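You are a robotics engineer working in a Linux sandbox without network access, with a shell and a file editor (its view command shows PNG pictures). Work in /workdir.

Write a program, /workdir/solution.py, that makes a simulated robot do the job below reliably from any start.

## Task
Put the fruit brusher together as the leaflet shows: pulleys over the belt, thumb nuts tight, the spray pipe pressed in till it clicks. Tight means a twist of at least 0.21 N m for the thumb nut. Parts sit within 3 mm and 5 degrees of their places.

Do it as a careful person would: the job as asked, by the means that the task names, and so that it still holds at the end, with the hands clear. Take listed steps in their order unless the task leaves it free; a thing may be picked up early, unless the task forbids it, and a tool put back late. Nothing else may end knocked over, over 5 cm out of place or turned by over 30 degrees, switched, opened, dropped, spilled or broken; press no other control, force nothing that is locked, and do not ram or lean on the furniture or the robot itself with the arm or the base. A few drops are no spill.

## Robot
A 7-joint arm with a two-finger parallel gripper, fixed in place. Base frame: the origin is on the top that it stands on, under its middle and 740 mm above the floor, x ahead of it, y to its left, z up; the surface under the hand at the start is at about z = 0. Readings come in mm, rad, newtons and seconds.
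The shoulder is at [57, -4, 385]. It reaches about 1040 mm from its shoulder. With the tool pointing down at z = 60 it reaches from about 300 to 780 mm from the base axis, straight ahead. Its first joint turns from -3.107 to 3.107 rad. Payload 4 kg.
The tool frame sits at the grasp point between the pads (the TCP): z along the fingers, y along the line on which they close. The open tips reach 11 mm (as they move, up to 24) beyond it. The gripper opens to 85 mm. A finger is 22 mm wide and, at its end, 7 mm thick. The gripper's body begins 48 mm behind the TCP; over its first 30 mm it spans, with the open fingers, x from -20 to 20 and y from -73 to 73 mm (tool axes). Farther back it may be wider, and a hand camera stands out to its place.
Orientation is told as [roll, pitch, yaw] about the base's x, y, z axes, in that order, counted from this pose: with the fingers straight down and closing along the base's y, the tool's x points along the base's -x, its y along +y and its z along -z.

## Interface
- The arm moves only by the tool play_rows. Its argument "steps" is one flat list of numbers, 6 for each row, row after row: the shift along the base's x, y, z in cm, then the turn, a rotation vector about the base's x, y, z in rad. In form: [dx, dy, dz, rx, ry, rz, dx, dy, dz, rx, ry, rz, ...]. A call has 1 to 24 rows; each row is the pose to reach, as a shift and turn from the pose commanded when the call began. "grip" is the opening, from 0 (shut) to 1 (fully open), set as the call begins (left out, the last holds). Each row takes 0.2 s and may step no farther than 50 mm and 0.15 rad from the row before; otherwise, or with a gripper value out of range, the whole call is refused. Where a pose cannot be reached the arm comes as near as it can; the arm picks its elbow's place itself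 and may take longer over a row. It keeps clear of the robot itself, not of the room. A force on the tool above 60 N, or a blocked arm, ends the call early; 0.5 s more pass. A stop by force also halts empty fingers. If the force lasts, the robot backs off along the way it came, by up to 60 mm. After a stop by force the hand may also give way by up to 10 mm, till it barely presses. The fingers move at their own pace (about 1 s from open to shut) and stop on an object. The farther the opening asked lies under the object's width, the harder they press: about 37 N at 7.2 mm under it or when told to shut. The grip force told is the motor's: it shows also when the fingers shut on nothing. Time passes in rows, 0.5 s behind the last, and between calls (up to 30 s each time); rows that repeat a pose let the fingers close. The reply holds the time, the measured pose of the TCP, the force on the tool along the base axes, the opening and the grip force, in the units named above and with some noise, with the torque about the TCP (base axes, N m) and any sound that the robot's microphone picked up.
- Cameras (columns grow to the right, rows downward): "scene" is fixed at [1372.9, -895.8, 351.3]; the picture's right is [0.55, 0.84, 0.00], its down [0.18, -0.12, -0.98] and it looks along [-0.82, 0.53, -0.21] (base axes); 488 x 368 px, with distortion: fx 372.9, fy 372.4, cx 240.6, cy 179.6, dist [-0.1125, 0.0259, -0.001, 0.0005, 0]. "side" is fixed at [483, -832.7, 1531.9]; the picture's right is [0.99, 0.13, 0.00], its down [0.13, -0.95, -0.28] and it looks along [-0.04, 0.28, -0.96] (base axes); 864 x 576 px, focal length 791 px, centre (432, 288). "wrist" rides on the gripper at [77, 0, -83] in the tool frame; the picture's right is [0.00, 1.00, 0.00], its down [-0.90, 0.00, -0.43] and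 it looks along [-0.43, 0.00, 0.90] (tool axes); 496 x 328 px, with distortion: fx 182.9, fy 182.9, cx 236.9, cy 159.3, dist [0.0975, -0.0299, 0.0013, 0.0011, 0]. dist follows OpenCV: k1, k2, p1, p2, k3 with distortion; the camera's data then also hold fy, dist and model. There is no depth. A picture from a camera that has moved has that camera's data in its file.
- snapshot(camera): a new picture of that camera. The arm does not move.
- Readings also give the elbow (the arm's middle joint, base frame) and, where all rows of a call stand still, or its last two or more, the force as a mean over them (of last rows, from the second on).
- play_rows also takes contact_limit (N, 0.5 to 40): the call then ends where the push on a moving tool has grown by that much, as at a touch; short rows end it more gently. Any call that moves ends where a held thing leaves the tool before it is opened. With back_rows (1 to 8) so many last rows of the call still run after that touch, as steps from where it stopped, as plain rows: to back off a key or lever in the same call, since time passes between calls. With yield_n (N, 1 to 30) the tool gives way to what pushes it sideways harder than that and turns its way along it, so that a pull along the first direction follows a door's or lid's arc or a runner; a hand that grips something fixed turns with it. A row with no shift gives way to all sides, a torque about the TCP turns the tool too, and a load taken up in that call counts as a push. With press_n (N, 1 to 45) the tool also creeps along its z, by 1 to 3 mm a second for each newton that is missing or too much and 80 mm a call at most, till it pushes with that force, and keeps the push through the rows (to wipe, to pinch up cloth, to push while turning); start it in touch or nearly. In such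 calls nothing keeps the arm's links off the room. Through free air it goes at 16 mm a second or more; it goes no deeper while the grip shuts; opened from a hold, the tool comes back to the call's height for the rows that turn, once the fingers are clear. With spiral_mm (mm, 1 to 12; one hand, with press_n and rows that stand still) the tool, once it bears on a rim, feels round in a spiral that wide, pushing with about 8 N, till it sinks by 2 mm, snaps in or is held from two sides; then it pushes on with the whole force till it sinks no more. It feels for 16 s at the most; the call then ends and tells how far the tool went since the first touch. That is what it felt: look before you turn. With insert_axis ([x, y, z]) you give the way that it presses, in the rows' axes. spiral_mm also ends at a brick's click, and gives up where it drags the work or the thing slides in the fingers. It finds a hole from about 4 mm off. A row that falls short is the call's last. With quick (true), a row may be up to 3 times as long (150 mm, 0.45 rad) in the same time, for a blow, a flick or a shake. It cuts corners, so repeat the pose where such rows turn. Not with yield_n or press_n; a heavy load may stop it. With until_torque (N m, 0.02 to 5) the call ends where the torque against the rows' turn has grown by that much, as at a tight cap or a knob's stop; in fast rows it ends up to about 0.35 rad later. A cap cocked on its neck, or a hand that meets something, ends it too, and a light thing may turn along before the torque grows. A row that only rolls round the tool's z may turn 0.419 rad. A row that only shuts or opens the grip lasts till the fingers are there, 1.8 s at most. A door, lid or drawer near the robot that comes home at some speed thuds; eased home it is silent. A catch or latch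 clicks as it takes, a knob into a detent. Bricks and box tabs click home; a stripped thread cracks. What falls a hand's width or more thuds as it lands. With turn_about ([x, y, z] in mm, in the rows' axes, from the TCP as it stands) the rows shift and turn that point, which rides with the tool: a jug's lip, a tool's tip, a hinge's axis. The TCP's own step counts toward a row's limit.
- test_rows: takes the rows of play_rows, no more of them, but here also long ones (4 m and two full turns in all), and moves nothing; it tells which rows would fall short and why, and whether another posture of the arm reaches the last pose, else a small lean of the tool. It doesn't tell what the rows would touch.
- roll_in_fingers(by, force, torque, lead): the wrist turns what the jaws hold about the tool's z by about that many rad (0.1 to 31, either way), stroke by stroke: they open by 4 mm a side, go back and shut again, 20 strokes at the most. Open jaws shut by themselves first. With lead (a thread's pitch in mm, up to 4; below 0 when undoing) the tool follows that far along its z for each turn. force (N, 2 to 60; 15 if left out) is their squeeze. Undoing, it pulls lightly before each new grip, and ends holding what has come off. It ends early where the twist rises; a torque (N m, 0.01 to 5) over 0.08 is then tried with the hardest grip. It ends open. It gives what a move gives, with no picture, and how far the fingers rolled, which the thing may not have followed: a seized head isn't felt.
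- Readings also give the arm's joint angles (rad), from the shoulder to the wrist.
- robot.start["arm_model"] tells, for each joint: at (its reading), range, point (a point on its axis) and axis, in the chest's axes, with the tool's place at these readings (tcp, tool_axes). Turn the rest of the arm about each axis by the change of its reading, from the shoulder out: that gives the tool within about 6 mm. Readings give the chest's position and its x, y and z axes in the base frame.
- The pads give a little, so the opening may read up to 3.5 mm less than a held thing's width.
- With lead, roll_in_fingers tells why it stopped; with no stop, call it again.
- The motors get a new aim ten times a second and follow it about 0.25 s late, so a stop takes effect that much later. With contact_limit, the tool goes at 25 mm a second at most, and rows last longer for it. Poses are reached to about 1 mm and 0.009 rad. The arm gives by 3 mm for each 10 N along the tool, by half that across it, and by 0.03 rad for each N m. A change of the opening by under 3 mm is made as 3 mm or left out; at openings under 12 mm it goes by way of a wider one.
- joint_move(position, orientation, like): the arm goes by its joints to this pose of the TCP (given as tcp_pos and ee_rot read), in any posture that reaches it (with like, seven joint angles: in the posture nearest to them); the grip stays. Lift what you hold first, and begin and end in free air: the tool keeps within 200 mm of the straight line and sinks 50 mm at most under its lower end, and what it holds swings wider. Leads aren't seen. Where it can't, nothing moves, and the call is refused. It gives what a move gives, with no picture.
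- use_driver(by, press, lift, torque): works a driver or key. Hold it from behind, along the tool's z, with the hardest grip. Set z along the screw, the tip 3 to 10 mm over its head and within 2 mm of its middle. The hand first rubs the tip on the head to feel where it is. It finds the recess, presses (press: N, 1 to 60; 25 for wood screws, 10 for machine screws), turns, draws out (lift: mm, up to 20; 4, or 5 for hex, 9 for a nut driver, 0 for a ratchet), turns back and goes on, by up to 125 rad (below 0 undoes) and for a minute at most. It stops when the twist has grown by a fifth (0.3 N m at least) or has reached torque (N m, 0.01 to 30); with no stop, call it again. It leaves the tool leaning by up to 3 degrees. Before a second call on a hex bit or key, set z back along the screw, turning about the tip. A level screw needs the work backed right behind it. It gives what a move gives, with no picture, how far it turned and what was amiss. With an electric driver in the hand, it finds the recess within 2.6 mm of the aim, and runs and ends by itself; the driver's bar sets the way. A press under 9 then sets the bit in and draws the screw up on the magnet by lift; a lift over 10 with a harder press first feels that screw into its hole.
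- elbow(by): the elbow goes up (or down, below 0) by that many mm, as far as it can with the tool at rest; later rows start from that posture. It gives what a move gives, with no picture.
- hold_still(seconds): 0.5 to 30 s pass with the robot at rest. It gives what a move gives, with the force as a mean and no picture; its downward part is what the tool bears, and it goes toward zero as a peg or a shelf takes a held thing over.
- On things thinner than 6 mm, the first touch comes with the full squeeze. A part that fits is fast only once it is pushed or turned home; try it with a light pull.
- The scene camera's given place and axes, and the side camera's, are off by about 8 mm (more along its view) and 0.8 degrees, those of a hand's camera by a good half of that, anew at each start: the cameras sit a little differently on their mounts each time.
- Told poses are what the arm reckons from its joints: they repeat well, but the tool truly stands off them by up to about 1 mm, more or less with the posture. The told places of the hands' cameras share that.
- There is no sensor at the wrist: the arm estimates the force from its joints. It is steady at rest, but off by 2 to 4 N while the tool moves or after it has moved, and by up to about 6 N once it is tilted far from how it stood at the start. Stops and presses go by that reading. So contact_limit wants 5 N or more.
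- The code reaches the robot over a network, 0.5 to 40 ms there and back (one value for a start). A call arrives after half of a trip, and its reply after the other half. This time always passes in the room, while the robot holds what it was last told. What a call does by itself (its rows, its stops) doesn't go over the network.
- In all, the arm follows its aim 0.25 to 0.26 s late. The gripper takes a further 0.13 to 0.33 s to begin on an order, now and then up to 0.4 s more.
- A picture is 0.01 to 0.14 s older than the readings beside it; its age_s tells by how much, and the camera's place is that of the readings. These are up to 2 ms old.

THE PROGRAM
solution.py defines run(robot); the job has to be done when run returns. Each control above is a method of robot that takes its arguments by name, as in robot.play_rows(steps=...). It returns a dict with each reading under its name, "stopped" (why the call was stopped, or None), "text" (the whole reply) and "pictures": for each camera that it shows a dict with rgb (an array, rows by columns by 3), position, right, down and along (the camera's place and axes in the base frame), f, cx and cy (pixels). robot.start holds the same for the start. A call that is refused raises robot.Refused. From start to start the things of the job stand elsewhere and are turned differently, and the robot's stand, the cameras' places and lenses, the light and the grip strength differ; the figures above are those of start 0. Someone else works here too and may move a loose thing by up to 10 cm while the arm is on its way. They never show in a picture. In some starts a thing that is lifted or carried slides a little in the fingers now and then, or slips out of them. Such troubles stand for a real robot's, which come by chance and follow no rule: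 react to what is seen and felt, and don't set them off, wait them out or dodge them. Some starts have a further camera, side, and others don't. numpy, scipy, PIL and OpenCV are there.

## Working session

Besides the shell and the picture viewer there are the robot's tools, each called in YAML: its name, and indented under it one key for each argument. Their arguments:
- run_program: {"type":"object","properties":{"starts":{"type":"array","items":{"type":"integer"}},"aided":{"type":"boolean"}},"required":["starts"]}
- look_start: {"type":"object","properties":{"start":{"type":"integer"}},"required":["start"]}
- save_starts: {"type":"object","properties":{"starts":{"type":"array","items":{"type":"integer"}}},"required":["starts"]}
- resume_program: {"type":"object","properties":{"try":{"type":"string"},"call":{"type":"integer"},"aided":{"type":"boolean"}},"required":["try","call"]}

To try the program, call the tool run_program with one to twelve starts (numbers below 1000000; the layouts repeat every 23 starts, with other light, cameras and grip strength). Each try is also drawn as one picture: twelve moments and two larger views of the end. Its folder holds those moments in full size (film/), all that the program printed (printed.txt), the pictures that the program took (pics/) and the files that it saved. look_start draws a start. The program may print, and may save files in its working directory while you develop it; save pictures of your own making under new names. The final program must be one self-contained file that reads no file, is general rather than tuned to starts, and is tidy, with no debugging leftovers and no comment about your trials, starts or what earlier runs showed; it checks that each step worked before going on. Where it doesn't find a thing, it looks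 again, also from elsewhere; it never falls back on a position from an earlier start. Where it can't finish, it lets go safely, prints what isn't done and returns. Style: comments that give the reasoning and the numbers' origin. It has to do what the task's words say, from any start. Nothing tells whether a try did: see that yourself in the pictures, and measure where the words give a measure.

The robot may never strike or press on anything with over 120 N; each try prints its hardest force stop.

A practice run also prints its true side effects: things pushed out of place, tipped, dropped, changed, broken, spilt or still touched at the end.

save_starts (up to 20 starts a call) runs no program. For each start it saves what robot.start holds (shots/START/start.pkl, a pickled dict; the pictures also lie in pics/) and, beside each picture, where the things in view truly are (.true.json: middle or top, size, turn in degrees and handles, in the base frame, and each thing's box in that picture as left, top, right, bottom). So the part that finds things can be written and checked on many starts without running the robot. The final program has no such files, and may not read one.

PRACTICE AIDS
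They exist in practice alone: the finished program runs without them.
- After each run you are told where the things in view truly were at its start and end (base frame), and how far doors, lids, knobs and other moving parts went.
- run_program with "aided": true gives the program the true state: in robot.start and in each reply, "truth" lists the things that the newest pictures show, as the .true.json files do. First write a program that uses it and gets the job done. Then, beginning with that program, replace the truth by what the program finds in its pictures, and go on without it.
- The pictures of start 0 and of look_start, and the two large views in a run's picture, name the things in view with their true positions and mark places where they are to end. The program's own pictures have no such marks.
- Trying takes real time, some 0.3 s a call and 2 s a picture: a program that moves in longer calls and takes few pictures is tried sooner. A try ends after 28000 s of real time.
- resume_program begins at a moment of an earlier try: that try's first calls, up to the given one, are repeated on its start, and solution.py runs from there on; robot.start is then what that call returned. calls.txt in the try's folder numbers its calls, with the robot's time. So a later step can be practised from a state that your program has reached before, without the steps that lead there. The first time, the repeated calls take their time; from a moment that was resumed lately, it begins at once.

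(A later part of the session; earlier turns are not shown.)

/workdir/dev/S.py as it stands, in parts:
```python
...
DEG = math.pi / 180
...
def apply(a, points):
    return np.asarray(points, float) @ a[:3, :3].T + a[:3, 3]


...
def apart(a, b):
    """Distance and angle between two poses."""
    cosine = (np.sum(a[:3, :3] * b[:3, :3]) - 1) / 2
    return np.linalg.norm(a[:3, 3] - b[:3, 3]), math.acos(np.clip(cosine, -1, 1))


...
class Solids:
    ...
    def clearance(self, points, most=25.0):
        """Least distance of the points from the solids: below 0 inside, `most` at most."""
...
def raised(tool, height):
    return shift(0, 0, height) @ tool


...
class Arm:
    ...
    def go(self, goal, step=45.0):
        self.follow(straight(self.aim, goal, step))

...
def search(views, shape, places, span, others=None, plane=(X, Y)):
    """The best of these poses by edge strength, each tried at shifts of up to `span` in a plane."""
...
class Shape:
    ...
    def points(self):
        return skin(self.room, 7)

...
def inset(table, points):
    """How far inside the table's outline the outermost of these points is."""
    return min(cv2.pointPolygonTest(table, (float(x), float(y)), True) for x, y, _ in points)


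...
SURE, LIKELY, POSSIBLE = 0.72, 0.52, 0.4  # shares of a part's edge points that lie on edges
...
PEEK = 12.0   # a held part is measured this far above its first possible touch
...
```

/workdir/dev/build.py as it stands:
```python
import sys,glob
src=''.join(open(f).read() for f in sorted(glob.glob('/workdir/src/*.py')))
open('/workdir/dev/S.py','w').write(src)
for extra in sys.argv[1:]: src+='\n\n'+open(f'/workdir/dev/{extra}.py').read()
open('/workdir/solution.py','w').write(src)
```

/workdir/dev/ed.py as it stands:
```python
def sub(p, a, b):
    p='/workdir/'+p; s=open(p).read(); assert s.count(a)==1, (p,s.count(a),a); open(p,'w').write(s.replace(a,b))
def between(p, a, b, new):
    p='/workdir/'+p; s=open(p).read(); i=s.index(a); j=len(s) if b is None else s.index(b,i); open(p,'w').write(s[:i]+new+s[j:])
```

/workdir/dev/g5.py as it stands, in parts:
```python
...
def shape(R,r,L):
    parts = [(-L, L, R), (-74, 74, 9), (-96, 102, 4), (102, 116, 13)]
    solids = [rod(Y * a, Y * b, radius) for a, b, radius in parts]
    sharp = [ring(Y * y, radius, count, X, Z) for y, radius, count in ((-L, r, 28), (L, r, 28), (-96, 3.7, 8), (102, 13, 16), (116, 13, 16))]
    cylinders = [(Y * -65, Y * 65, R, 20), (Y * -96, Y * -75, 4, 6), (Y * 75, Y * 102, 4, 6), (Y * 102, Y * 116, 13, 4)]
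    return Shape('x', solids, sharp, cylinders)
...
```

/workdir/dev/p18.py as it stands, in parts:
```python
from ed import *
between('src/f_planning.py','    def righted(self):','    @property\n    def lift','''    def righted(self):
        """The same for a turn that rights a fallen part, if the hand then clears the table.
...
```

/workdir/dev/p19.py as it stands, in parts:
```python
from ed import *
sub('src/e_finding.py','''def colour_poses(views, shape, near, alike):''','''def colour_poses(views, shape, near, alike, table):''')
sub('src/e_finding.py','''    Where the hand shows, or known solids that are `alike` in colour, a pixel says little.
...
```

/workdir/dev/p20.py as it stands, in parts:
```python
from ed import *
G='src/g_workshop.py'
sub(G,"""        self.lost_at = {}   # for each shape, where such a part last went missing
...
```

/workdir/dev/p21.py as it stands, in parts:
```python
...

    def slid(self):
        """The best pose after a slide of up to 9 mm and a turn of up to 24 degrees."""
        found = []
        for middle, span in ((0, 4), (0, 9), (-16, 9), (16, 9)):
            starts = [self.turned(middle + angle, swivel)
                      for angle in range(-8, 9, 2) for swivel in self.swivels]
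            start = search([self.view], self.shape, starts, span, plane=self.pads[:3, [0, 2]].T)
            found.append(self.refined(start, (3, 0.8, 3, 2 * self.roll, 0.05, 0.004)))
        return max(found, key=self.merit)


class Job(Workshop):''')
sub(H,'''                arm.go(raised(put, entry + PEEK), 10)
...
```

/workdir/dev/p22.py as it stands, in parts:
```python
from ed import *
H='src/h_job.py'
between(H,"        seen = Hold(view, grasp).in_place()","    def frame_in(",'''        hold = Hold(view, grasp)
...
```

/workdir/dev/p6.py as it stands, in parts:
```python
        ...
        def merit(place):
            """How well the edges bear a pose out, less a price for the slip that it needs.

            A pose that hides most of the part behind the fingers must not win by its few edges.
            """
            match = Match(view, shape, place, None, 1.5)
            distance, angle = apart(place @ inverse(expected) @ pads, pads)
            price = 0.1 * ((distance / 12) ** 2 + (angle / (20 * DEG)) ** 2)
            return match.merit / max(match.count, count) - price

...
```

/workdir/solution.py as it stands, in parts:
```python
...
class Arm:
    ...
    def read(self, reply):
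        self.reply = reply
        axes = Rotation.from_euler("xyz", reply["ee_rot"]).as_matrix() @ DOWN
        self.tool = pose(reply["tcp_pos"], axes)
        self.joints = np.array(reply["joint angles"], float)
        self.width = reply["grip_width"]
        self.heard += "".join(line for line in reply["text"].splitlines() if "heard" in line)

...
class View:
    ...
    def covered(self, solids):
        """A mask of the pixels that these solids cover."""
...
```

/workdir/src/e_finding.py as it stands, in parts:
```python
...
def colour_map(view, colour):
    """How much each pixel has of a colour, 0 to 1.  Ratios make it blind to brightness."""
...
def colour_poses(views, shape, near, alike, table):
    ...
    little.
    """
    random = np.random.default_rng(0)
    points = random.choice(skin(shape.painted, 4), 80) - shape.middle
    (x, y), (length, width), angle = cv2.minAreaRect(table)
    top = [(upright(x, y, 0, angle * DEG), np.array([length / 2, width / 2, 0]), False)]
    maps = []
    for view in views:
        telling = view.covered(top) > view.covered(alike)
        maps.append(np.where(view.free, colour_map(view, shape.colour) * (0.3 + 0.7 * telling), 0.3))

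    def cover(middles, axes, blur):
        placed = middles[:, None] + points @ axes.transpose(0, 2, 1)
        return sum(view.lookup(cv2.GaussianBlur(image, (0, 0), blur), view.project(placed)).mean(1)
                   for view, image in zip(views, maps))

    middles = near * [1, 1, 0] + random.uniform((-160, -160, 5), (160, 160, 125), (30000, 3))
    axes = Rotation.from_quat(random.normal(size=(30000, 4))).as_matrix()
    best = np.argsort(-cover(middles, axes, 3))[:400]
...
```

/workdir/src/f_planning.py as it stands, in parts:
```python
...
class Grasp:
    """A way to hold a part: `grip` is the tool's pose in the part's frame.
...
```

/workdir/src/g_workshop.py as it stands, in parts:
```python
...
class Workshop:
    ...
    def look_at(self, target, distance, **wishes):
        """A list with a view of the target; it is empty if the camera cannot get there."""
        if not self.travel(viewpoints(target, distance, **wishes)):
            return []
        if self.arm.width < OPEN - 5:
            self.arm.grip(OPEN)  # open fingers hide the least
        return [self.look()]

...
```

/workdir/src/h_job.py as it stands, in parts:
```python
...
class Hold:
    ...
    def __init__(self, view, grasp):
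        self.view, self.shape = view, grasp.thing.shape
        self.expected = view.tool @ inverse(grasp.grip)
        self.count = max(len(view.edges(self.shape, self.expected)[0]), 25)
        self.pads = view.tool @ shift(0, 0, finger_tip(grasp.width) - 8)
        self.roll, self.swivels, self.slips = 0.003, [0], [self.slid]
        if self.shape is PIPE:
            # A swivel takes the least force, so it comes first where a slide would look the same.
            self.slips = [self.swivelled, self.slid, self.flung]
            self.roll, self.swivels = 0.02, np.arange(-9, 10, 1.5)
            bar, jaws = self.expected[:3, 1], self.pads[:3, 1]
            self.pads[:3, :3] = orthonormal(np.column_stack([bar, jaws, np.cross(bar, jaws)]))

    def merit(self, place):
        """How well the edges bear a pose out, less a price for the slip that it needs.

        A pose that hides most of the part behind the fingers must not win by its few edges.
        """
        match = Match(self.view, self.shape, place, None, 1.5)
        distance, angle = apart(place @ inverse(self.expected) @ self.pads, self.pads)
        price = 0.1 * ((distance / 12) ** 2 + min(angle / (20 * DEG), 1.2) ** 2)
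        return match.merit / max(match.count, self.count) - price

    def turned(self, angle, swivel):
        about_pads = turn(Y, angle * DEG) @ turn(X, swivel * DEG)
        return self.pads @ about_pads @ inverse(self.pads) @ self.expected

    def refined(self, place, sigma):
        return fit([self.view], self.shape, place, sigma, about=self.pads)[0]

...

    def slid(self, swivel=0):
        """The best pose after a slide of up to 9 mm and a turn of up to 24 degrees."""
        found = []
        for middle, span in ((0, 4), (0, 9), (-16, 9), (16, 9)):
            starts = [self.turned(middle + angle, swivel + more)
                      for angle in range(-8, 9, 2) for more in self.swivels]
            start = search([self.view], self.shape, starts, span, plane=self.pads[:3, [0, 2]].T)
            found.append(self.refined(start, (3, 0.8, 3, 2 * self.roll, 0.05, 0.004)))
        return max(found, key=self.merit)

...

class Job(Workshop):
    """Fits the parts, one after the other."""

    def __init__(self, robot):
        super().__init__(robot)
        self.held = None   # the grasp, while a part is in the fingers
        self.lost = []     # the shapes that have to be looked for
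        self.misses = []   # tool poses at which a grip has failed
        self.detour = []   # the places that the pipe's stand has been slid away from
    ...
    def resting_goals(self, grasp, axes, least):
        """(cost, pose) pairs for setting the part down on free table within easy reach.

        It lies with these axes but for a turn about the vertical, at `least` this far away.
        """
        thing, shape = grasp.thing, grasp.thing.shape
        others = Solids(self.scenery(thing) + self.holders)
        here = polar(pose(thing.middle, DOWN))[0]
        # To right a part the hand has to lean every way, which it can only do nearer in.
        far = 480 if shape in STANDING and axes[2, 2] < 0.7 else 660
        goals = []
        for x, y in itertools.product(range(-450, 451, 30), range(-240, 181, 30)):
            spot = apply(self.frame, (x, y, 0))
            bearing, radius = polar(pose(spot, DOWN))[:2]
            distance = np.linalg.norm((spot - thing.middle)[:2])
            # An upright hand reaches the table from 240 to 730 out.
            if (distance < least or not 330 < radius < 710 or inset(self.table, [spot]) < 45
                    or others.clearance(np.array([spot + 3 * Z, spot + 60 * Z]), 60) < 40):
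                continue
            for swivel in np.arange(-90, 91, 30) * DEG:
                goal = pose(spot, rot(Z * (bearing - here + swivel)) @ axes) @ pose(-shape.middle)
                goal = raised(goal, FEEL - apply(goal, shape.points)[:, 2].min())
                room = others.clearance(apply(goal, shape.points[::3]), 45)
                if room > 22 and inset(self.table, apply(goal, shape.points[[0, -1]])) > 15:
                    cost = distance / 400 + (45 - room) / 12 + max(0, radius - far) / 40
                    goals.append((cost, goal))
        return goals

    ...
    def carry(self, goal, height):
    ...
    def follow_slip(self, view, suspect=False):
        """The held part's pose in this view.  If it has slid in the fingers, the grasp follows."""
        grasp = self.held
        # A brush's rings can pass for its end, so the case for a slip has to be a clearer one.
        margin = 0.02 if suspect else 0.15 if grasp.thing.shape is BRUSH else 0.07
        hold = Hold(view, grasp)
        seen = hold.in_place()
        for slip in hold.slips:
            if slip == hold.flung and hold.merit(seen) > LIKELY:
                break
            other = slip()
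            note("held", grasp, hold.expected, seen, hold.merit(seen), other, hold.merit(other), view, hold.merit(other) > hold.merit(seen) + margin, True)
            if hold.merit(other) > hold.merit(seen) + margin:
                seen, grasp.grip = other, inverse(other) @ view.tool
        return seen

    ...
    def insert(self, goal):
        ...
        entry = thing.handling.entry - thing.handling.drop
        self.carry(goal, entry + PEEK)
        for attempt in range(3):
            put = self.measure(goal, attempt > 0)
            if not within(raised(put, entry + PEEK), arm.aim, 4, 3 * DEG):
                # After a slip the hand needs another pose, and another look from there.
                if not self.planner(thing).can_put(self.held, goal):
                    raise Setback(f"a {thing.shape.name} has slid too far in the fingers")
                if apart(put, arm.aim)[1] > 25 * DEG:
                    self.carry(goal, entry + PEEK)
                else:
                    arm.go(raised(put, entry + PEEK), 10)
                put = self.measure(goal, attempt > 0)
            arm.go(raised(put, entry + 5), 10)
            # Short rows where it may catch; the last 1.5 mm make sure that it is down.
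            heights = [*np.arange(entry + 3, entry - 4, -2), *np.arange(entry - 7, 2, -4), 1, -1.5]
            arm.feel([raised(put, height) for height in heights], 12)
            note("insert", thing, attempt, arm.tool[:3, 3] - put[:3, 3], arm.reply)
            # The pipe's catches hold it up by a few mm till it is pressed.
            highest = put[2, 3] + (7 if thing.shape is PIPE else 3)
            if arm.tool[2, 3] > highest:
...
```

View /workdir/v/a.png

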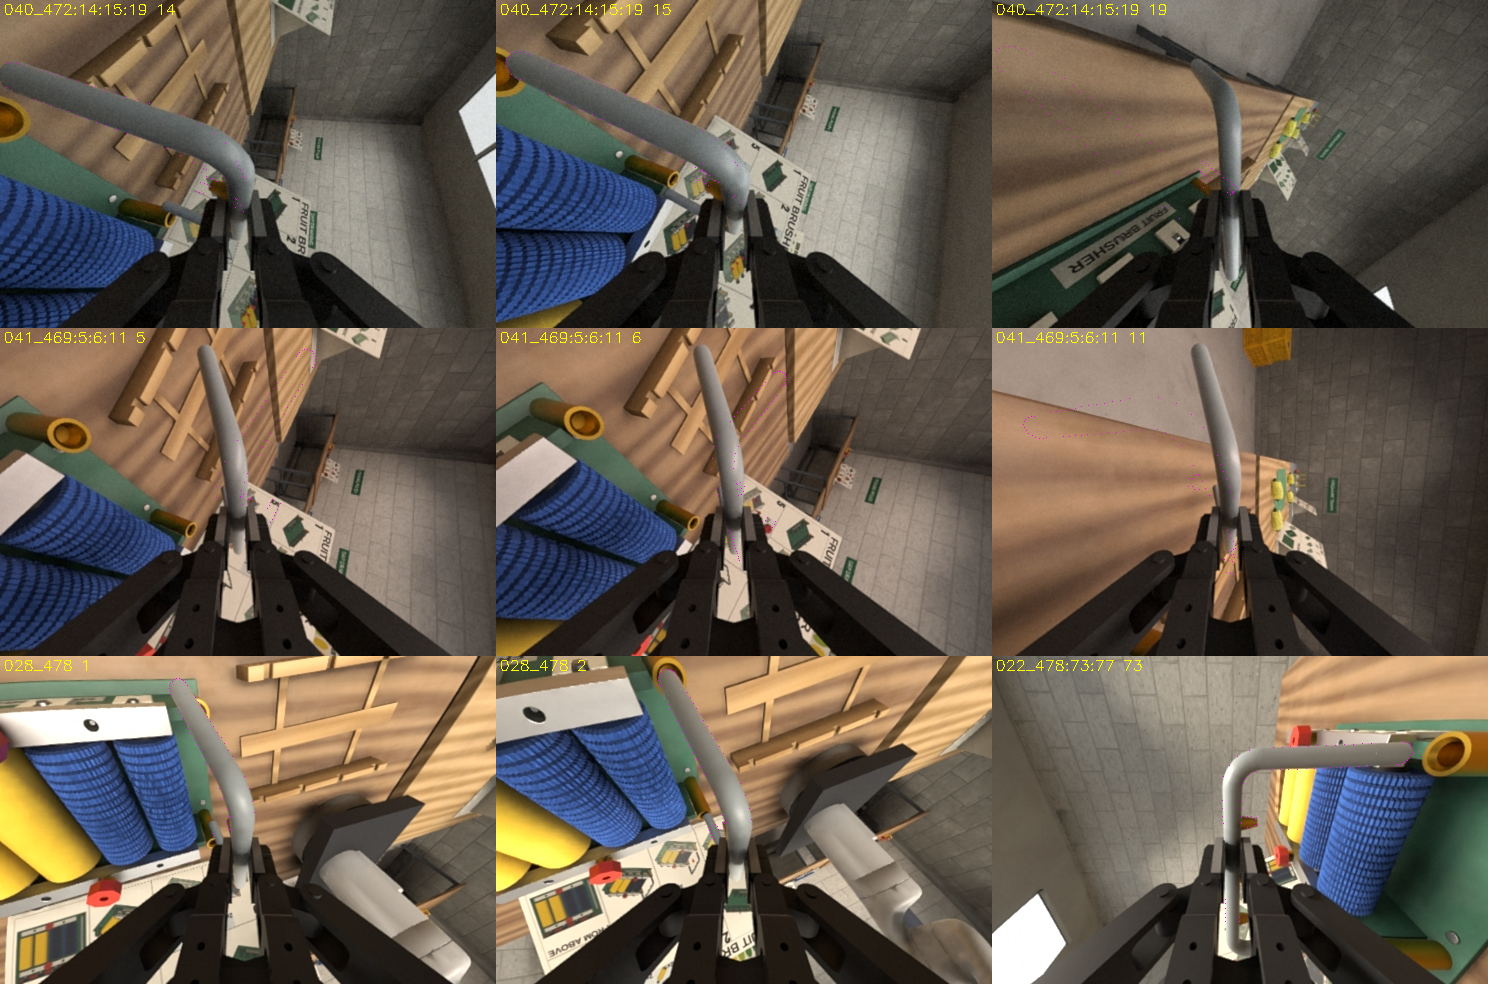

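```bash
cd /workdir/dev; cat > p23.py <<'EOF'
from ed import *
H='src/h_job.py'
sub(H,'''            if slip == hold.flung and hold.merit(seen) > LIKELY:
                break
''','')
sub(H,"[self.swivelled, self.slid, self.flung]","[self.swivelled, self.slid]")
between(H,"    def slid(self, swivel=0):","class Job(",'''    def slid(self):
        """The best pose after a slide of up to 9 mm and a turn of up to 24 degrees."""
        found = []
        for middle, span in ((0, 4), (0, 9), (-16, 9), (16, 9)):
            starts = [self.turned(middle + angle, swivel)
                      for angle in range(-8, 9, 2) for swivel in self.swivels]
            start = search([self.view], self.shape, starts, span, plane=self.pads[:3, [0, 2]].T)
            found.append(self.refined(start, (3, 0.8, 3, 2 * self.roll, 0.05, 0.004)))
        return max(found, key=self.merit)


''')
sub(H,"min(angle / (20 * DEG), 1.2) ** 2","(angle / (20 * DEG)) ** 2")
sub(H,'''                if apart(put, arm.aim)[1] > 25 * DEG:
                    self.carry(goal, entry + PEEK)
                else:
                    arm.go(raised(put, entry + PEEK), 10)
''','''                arm.go(raised(put, entry + PEEK), 10)
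''')
sub(H,'''                if room > 22 and inset(self.table, apply(goal, shape.points[[0, -1]])) > 15:
                    cost = distance / 400 + (45 - room) / 12 + max(0, radius - far) / 40
                    goals.append((cost, goal))
''','''                if room > 22 and inset(self.table, apply(goal, shape.points[[0, -1]])) > 15:
                    goals.append((cost + (45 - room) / 12, goal))
''')
sub(H,'''            # An upright hand reaches the table from 240 to 730 out.
            if (distance < least or not 330 < radius < 710 or inset(self.table, [spot]) < 45
                    or others.clearance(np.array([spot + 3 * Z, spot + 60 * Z]), 60) < 40):
                continue
''','''            rim = inset(self.table, [spot])
            # An upright hand reaches the table from 240 to 730 out.
            if (distance < least or not 330 < radius < 710 or rim < 45
                    or others.clearance(np.array([spot + 3 * Z, spot + 60 * Z]), 60) < 40):
                continue
            # Should the part fall over, it must still be on the table.
            cost = distance / 400 + max(0, radius - far) / 40 + max(0, 50 + shape.size - rim) / 20
''')
EOF
python p23.py; python build.py; (python mock.py 0 12 > m0.txt 2>&1 &  python mock.py 12 24 > m1.txt 2>&1; wait); cat m0.txt m1.txt | cut -c1-330
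```

```text
L 12: be318/0>0 be349/0>0 be436/0>0 be437/0>0 be446/0>0 be595/0>0 BE160/39>39k be335/0>0 BE263/26>26k be343/0>0 br728/10>0 sp660/0>35 sp796/20>30 br863/33>33 cl509/0>0 cl668/0>0 th717/0>0 TH771/13>13 th658/0>0 sp372/25>25 The fruit brusher is put toget | sim 841 cpu 26 ease 1 [1.75 1.45 0.83 2.29 0.73 1.61 2.76]
L 14: be579/0>0 be600/26>26 be641/0>0 be646/0>0 be731/13>13 be736/13>13 BE642/0>0 be653/0>0 SLIDE [ 0. 60.] 60 BE941/50>50 be644/0>0 SLIDE [-52. -30.] -60 sp279/0>0 sp353/0>35 br270/10>35 br308/0>35 cl668/0>0 CL866/39>39 cl669/0>0 th493/0>0 th514/0>0 sp817/25>25 The fruit brusher is put toget | sim 903 cpu 40 ease 6 [2.1  1.71 1
L 0: be508/0>0 be577/0>0 be619/0>0 be668/0>0 be714/0>0 be780/13>13 BE817/26>26k be657/0>0 SLIDE [30.  0.] 20 BE891/39>39 be658/0>0 SLIDE [-28.  10.] -20 sp308/0>0 sp382/0>35 br296/0>35 br339/0>35 cl658/0>0 CL829/26>26 cl657/0>0 th490/0>0 th595/0>0 sp779/33>33 The fruit brusher is put toget | sim 869 cpu 29 ease 2 [1.85 1.55 0.94
L 1: be608/0>0 be671/0>0 be685/0>0 be717/13>13 be727/13>13 be736/13>13 be769/13>13 BE613/13>13 be623/0>0 sp305/0>0 sp342/0>35 br314/0>35 br315/0>35 cl608/0>0 CL807/26>26 cl660/0>0 th502/0>0 th701/0>0 sp870/33>33 The fruit brusher is put toget | sim 819 cpu 30 ease 1 [1.16 1.44 0.97 2.34 2.07 1.68 2.62]
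L 2: be367/0>0 be548/0>0 be561/0>0 be607/0>0 be609/0>0 be628/0>0 BE771/13>13 be652/0>0 SLIDE [30. 90.] 0 BE892/39>39 be654/0>0 SLIDE [-30. -90.] 0 br327/0>0 br328/0>35 sp318/0>35 sp352/0>35 cl584/0>0 cl726/0>0 th480/0>0 TH174/26>26 th506/0>0 sp786/25>25 The fruit brusher is put toget | sim 882 cpu 32 ease 2 [1.07 1.51 0.63 2.38 
L 9: be223/13>13 be328/0>0 be334/0>0 be339/0>0 be374/0>0 be445/0>0 be561/13>13 BE261/13>13 be336/0>0 sp621/0>0 br696/10>35 sp770/20>30 br845/30>30 cl504/0>0 cl678/0>0 th381/0>0 th695/0>0 sp420/25>25 The fruit brusher is put toget | sim 808 cpu 29 ease 1 [1.74 1.42 0.64 2.42 2.1  1.59 2.06]
L 15: be646/0>0 be678/0>0 be713/13>13 be725/13>13 be730/13>13 BE782/13>13 be659/0>0 BE937/50>50k be665/0>0 SLIDE [  0. -90.] -40 BE956/58>58k be707/13>13 SLIDE [-58.  69.] 40 sp295/0>0 sp327/0>35 br302/0>35 br309/0>35 cl602/0>0 CL799/26>26 cl710/0>0 th516/0>0 th528/0>0 sp880/33>33 The fruit brusher is put toget | sim 893 cpu 36 
L 18: be406/0>0 be508/0>0 be557/0>0 be621/0>0 be713/13>13 be747/13>13 be767/13>13 BE942/50>50 be655/0>0 br280/0>0 br281/0>35 sp269/10>35 sp311/0>30 cl570/0>0 cl675/0>0 th460/0>0 th585/0>0 sp783/25>25 The fruit brusher is put toget | sim 799 cpu 21 ease 2 [1.99 1.68 1.08 2.44 1.55 1.87 2.57]
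L 20: be580/0>0 be594/0>0 be628/0>0 be634/0>0 be639/0>0 be686/0>0 be715/13>13 BE885/39>39k be643/0>0 br214/15>15 br290/0>35 sp211/15>33 sp243/10>35 cl560/0>0 cl768/13>13 th402/0>0 th469/0>0 sp772/25>25 The fruit brusher is put toget | sim 803 cpu 60 ease 1 [1.27 1.52 0.62 2.42 1.04 1.96 2.67]
L 21: be542/0>0 be590/0>0 be658/0>0 be658/13>13 be670/0>0 BE827/39>39 be660/0>0 BE885/39>39 be652/0>0 SLIDE [-30.   0.] 0 BE895/39>39k be652/0>0 SLIDE [30.  0.] 0 sp269/15>15 sp311/0>35 br278/0>35 br275/10>35 cl624/0>0 CL815/26>26 cl694/0>0 th573/0>0 th632/0>0 sp775/33>33 The fruit brusher is put toget | sim 885 cpu 91 ease 2 [1
L 10: be421/0>0 be561/0>0 be649/0>0 be666/0>0 be666/0>0 be728/13>13 be805/26>26 BE884/39>39k be660/0>0 sp263/10>0 sp343/0>35 br251/20>35 br295/0>35 cl624/0>0 cl737/13>13 th448/0>0 th487/0>0 sp894/33>33 The fruit brusher is put toget | sim 795 cpu 28 ease 1 [0.87 1.53 1.13 2.44 2.   1.81 2.5 ]
L 11: be430/0>0 be529/0>0 be660/0>0 be676/0>0 be716/13>13 be762/13>13 BE558/0>0 be590/0>0 BE781/13>13 be653/0>0 br263/10>0 br272/10>35 sp255/20>35 sp307/0>30 cl552/0>0 cl776/13>13 th404/0>0 th636/0>0 sp837/33>33 The fruit brusher is put toget | sim 808 cpu 51 ease 1 [2.18 1.54 0.59 2.42 0.84 1.84 1.77]
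L 13: be453/0>0 be565/0>0 be634/0>0 be704/13>13 be709/13>13 be716/13>13 be747/13>13 BE849/26>26 be655/0>0 sp301/0>0 sp385/0>35 br282/0>35 br336/0>35 cl598/0>0 CL791/26>26 cl669/0>0 th485/0>0 th537/0>0 sp760/33>33 The fruit brusher is put toget | sim 811 cpu 26 ease 1 [1.76 1.48 0.89 2.42 1.93 1.36 2.24]
L 16: be453/0>0 be548/0>0 be557/0>0 be564/0>0 be634/0>0 be640/0>0 be648/0>0 BE790/26>26 be654/13>13 br214/15>15 sp214/15>33 sp241/20>35 br239/15>33 cl434/0>0 cl662/0>0 th368/0>0 th424/0>0 sp736/33>33 The fruit brusher is put toget | sim 795 cpu 39 ease 1 [1.04 1.36 0.82 2.38 1.44 1.63 2.53]
L 17: be523/0>0 be579/0>0 be606/0>0 be641/0>0 be643/0>0 be663/0>0 BE360/0>0 be517/0>0 BE733/13>13 be657/0>0 br230/15>15 br278/0>35 sp240/20>35 sp243/20>35 cl587/0>0 cl778/13>13 th410/0>0 th574/0>0 sp782/25>25 The fruit brusher is put toget | sim 821 cpu 62 ease 1 [1.56 1.54 0.71 2.42 0.99 1.88 2.35]
L 19: be509/0>0 be612/0>0 be649/0>0 be668/0>0 be686/0>0 be699/13>13 be716/13>13 BE830/39>39 be659/0>0 sp268/10>0 br238/20>35 sp236/15>33 br253/10>35 cl522/0>0 cl696/0>0 th385/0>0 th509/0>0 sp781/33>33 The fruit brusher is put toget | sim 798 cpu 39 ease 1 [1.74 1.57 0.96 2.42 1.88 1.91 2.4 ]
L 3: be515/0>0 be547/0>0 be592/0>0 be605/0>0 be623/0>0 be628/0>0 be702/13>13 be711/13>13 sp239/15>15 sp288/0>35 br339/0>35 br252/10>35 cl621/0>0 cl705/0>0 th314/0>0 th494/0>0 sp812/33>33 The fruit brusher is put toget | sim 784 cpu 85 ease 2 [1.25 1.4  1.06 2.43 2.16 1.52 2.42]
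L 4: be481/0>0 be633/0>0 be640/0>0 be660/0>0 be662/0>0 be710/13>13 be751/13>13 BE797/26>26 be652/0>0 br260/10>0 br275/10>35 sp256/20>35 sp286/0>35 cl692/0>0 CL448/26>26k cl656/0>0 th411/0>0 th492/0>0 sp774/25>25 The fruit brusher is put toget | sim 820 cpu 29 ease 1 [1.4  1.39 0.76 2.43 1.08 1.85 2.44]
L 5: be402/0>0 be575/0>0 be596/0>0 be617/0>0 be633/0>0 be640/0>0 be770/13>13 BE752/13>13 be656/0>0 sp265/10>0 br235/20>35 sp233/15>33 br250/10>35 cl549/0>0 cl714/0>0 th436/0>0 th445/0>0 sp717/33>33 The fruit brusher is put toget | sim 793 cpu 37 ease 1 [1.75 1.48 1.   2.42 1.38 1.89 2.44]
L 6: be418/0>0 be573/0>0 be578/0>0 be580/0>0 be651/0>0 be692/0>0 be717/13>13 BE875/50>50k be657/0>0 br223/15>15 br269/10>35 sp234/20>35 sp236/20>35 cl452/13>13 CL835/39>39 cl660/0>0 th379/0>0 th581/0>0 sp726/25>25 The fruit brusher is put toget | sim 832 cpu 63 ease 2 [2.37 1.69 1.29 2.37 2.66 1.86 2.99]
L 7: be458/0>0 be584/0>0 be641/26>26 be699/0>0 be710/0>0 be712/13>13 be763/13>13 BE802/26>26 be654/0>0 sp306/0>0 sp388/0>35 br289/0>35 br341/0>35 CL536/13>13k cl651/0>0 CL800/26>26 cl685/13>13 th442/0>0 th512/0>0 sp880/33>33 The fruit brusher is put toget | sim 838 cpu 31 ease 2 [1.23 1.44 1.2  2.39 2.28 1.67 2.32]
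L 8: be452/0>0 be568/0>0 be604/0>0 be618/0>0 be632/0>0 be651/0>0 be772/26>26 BE904/39>39 be644/0>0 br273/10>0 br336/0>35 sp270/10>35 sp296/0>35 cl536/0>0 cl688/0>0 th436/0>0 th645/0>0 sp767/33>33 The fruit brusher is put toget | sim 794 cpu 24 ease 1 [1.29 1.54 1.01 2.41 0.59 1.68 2.61]
L 22: be313/0>0 be399/0>0 be450/0>0 be504/0>0 be533/0>0 be590/0>0 be599/0>0 be623/13>13 br291/0>0 sp232/20>35 br232/15>33 sp250/10>35 cl502/0>0 CL823/26>26k cl643/0>0 th460/0>0 th582/0>0 sp690/25>25 The fruit brusher is put toget | sim 791 cpu 31 ease 1 [1.64 1.47 0.89 2.43 0.59 1.62 2.51]
L 9: be223/13>13 be328/0>0 be335/0>0 be339/0>0 be375/0>0 be446/0>0 be562/13>13 BE261/13>13 be337/0>0 sp622/0>0 br697/10>35 sp771/20>30 br845/30>30 cl505/0>0 cl679/0>0 th381/0>0 th695/0>0 sp421/25>25 The fruit brusher is put toget | sim 808 cpu 26 ease 1 [1.73 1.42 0.9  2.42 2.1  1.59 2.59]
```

```bash
cd /workdir/src; grep -n '.\{101,\}' *.py | grep -v 'note(' | cut -c1-160; python -m pyflakes ../dev/S.py 2>&1 | head
```

```text
e_finding.py:264:        maps.append(np.where(view.free, colour_map(view, shape.colour) * (0.3 + 0.7 * telling), 0.3))
f_planning.py:172:                    result.append(Grasp(thing, tool, squared, width, cost, jaw < len(handling.jaws)))
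f_planning.py:238:        """The handiest few of these (cost, goal) pairs that suit the grasp, with their full costs."""
g_workshop.py:145:                views += self.look_at(apply(self.frame, (0, 0, 40)), 250, twist=(twist + spin) * DEG,
python3.13: No module named pyflakes
```

```bash
cd /workdir/dev; cat > p24.py <<'EOF'
from ed import *
sub('src/e_finding.py','''        telling = view.covered(top) > view.covered(alike)
        maps.append(np.where(view.free, colour_map(view, shape.colour) * (0.3 + 0.7 * telling), 0.3))
''','''        weight = np.where(view.covered(top) > view.covered(alike), 1, 0.3)
        maps.append(np.where(view.free, weight * colour_map(view, shape.colour), 0.3))
''')
sub('src/f_planning.py','''                    result.append(Grasp(thing, tool, squared, width, cost, jaw < len(handling.jaws)))
''','''                    fitting = jaw < len(handling.jaws)
                    result.append(Grasp(thing, tool, squared, width, cost, fitting))
''')
sub('src/f_planning.py','pairs that suit the grasp, with their full costs.','pairs that suit the grasp, at full cost.')
sub('src/g_workshop.py','''                views += self.look_at(apply(self.frame, (0, 0, 40)), 250, twist=(twist + spin) * DEG,
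                                      outward=outward * DEG, sideways=sideways * DEG)
''','''                views += self.look_at(apply(self.frame, (0, 0, 40)), 250,
                                      twist=(twist + spin) * DEG, outward=outward * DEG,
                                      sideways=sideways * DEG)
''')
EOF
python p24.py; python build.py; python n2.py 038_469 | grep perched; python build.py rec r_job; python -c "import ast;ast.parse(open('/workdir/solution.py').read())"
```

```text
038_469 perched 0.8 [  24.2 -109.2   80.1] [ 1.  -0.1  0. ] 11
```

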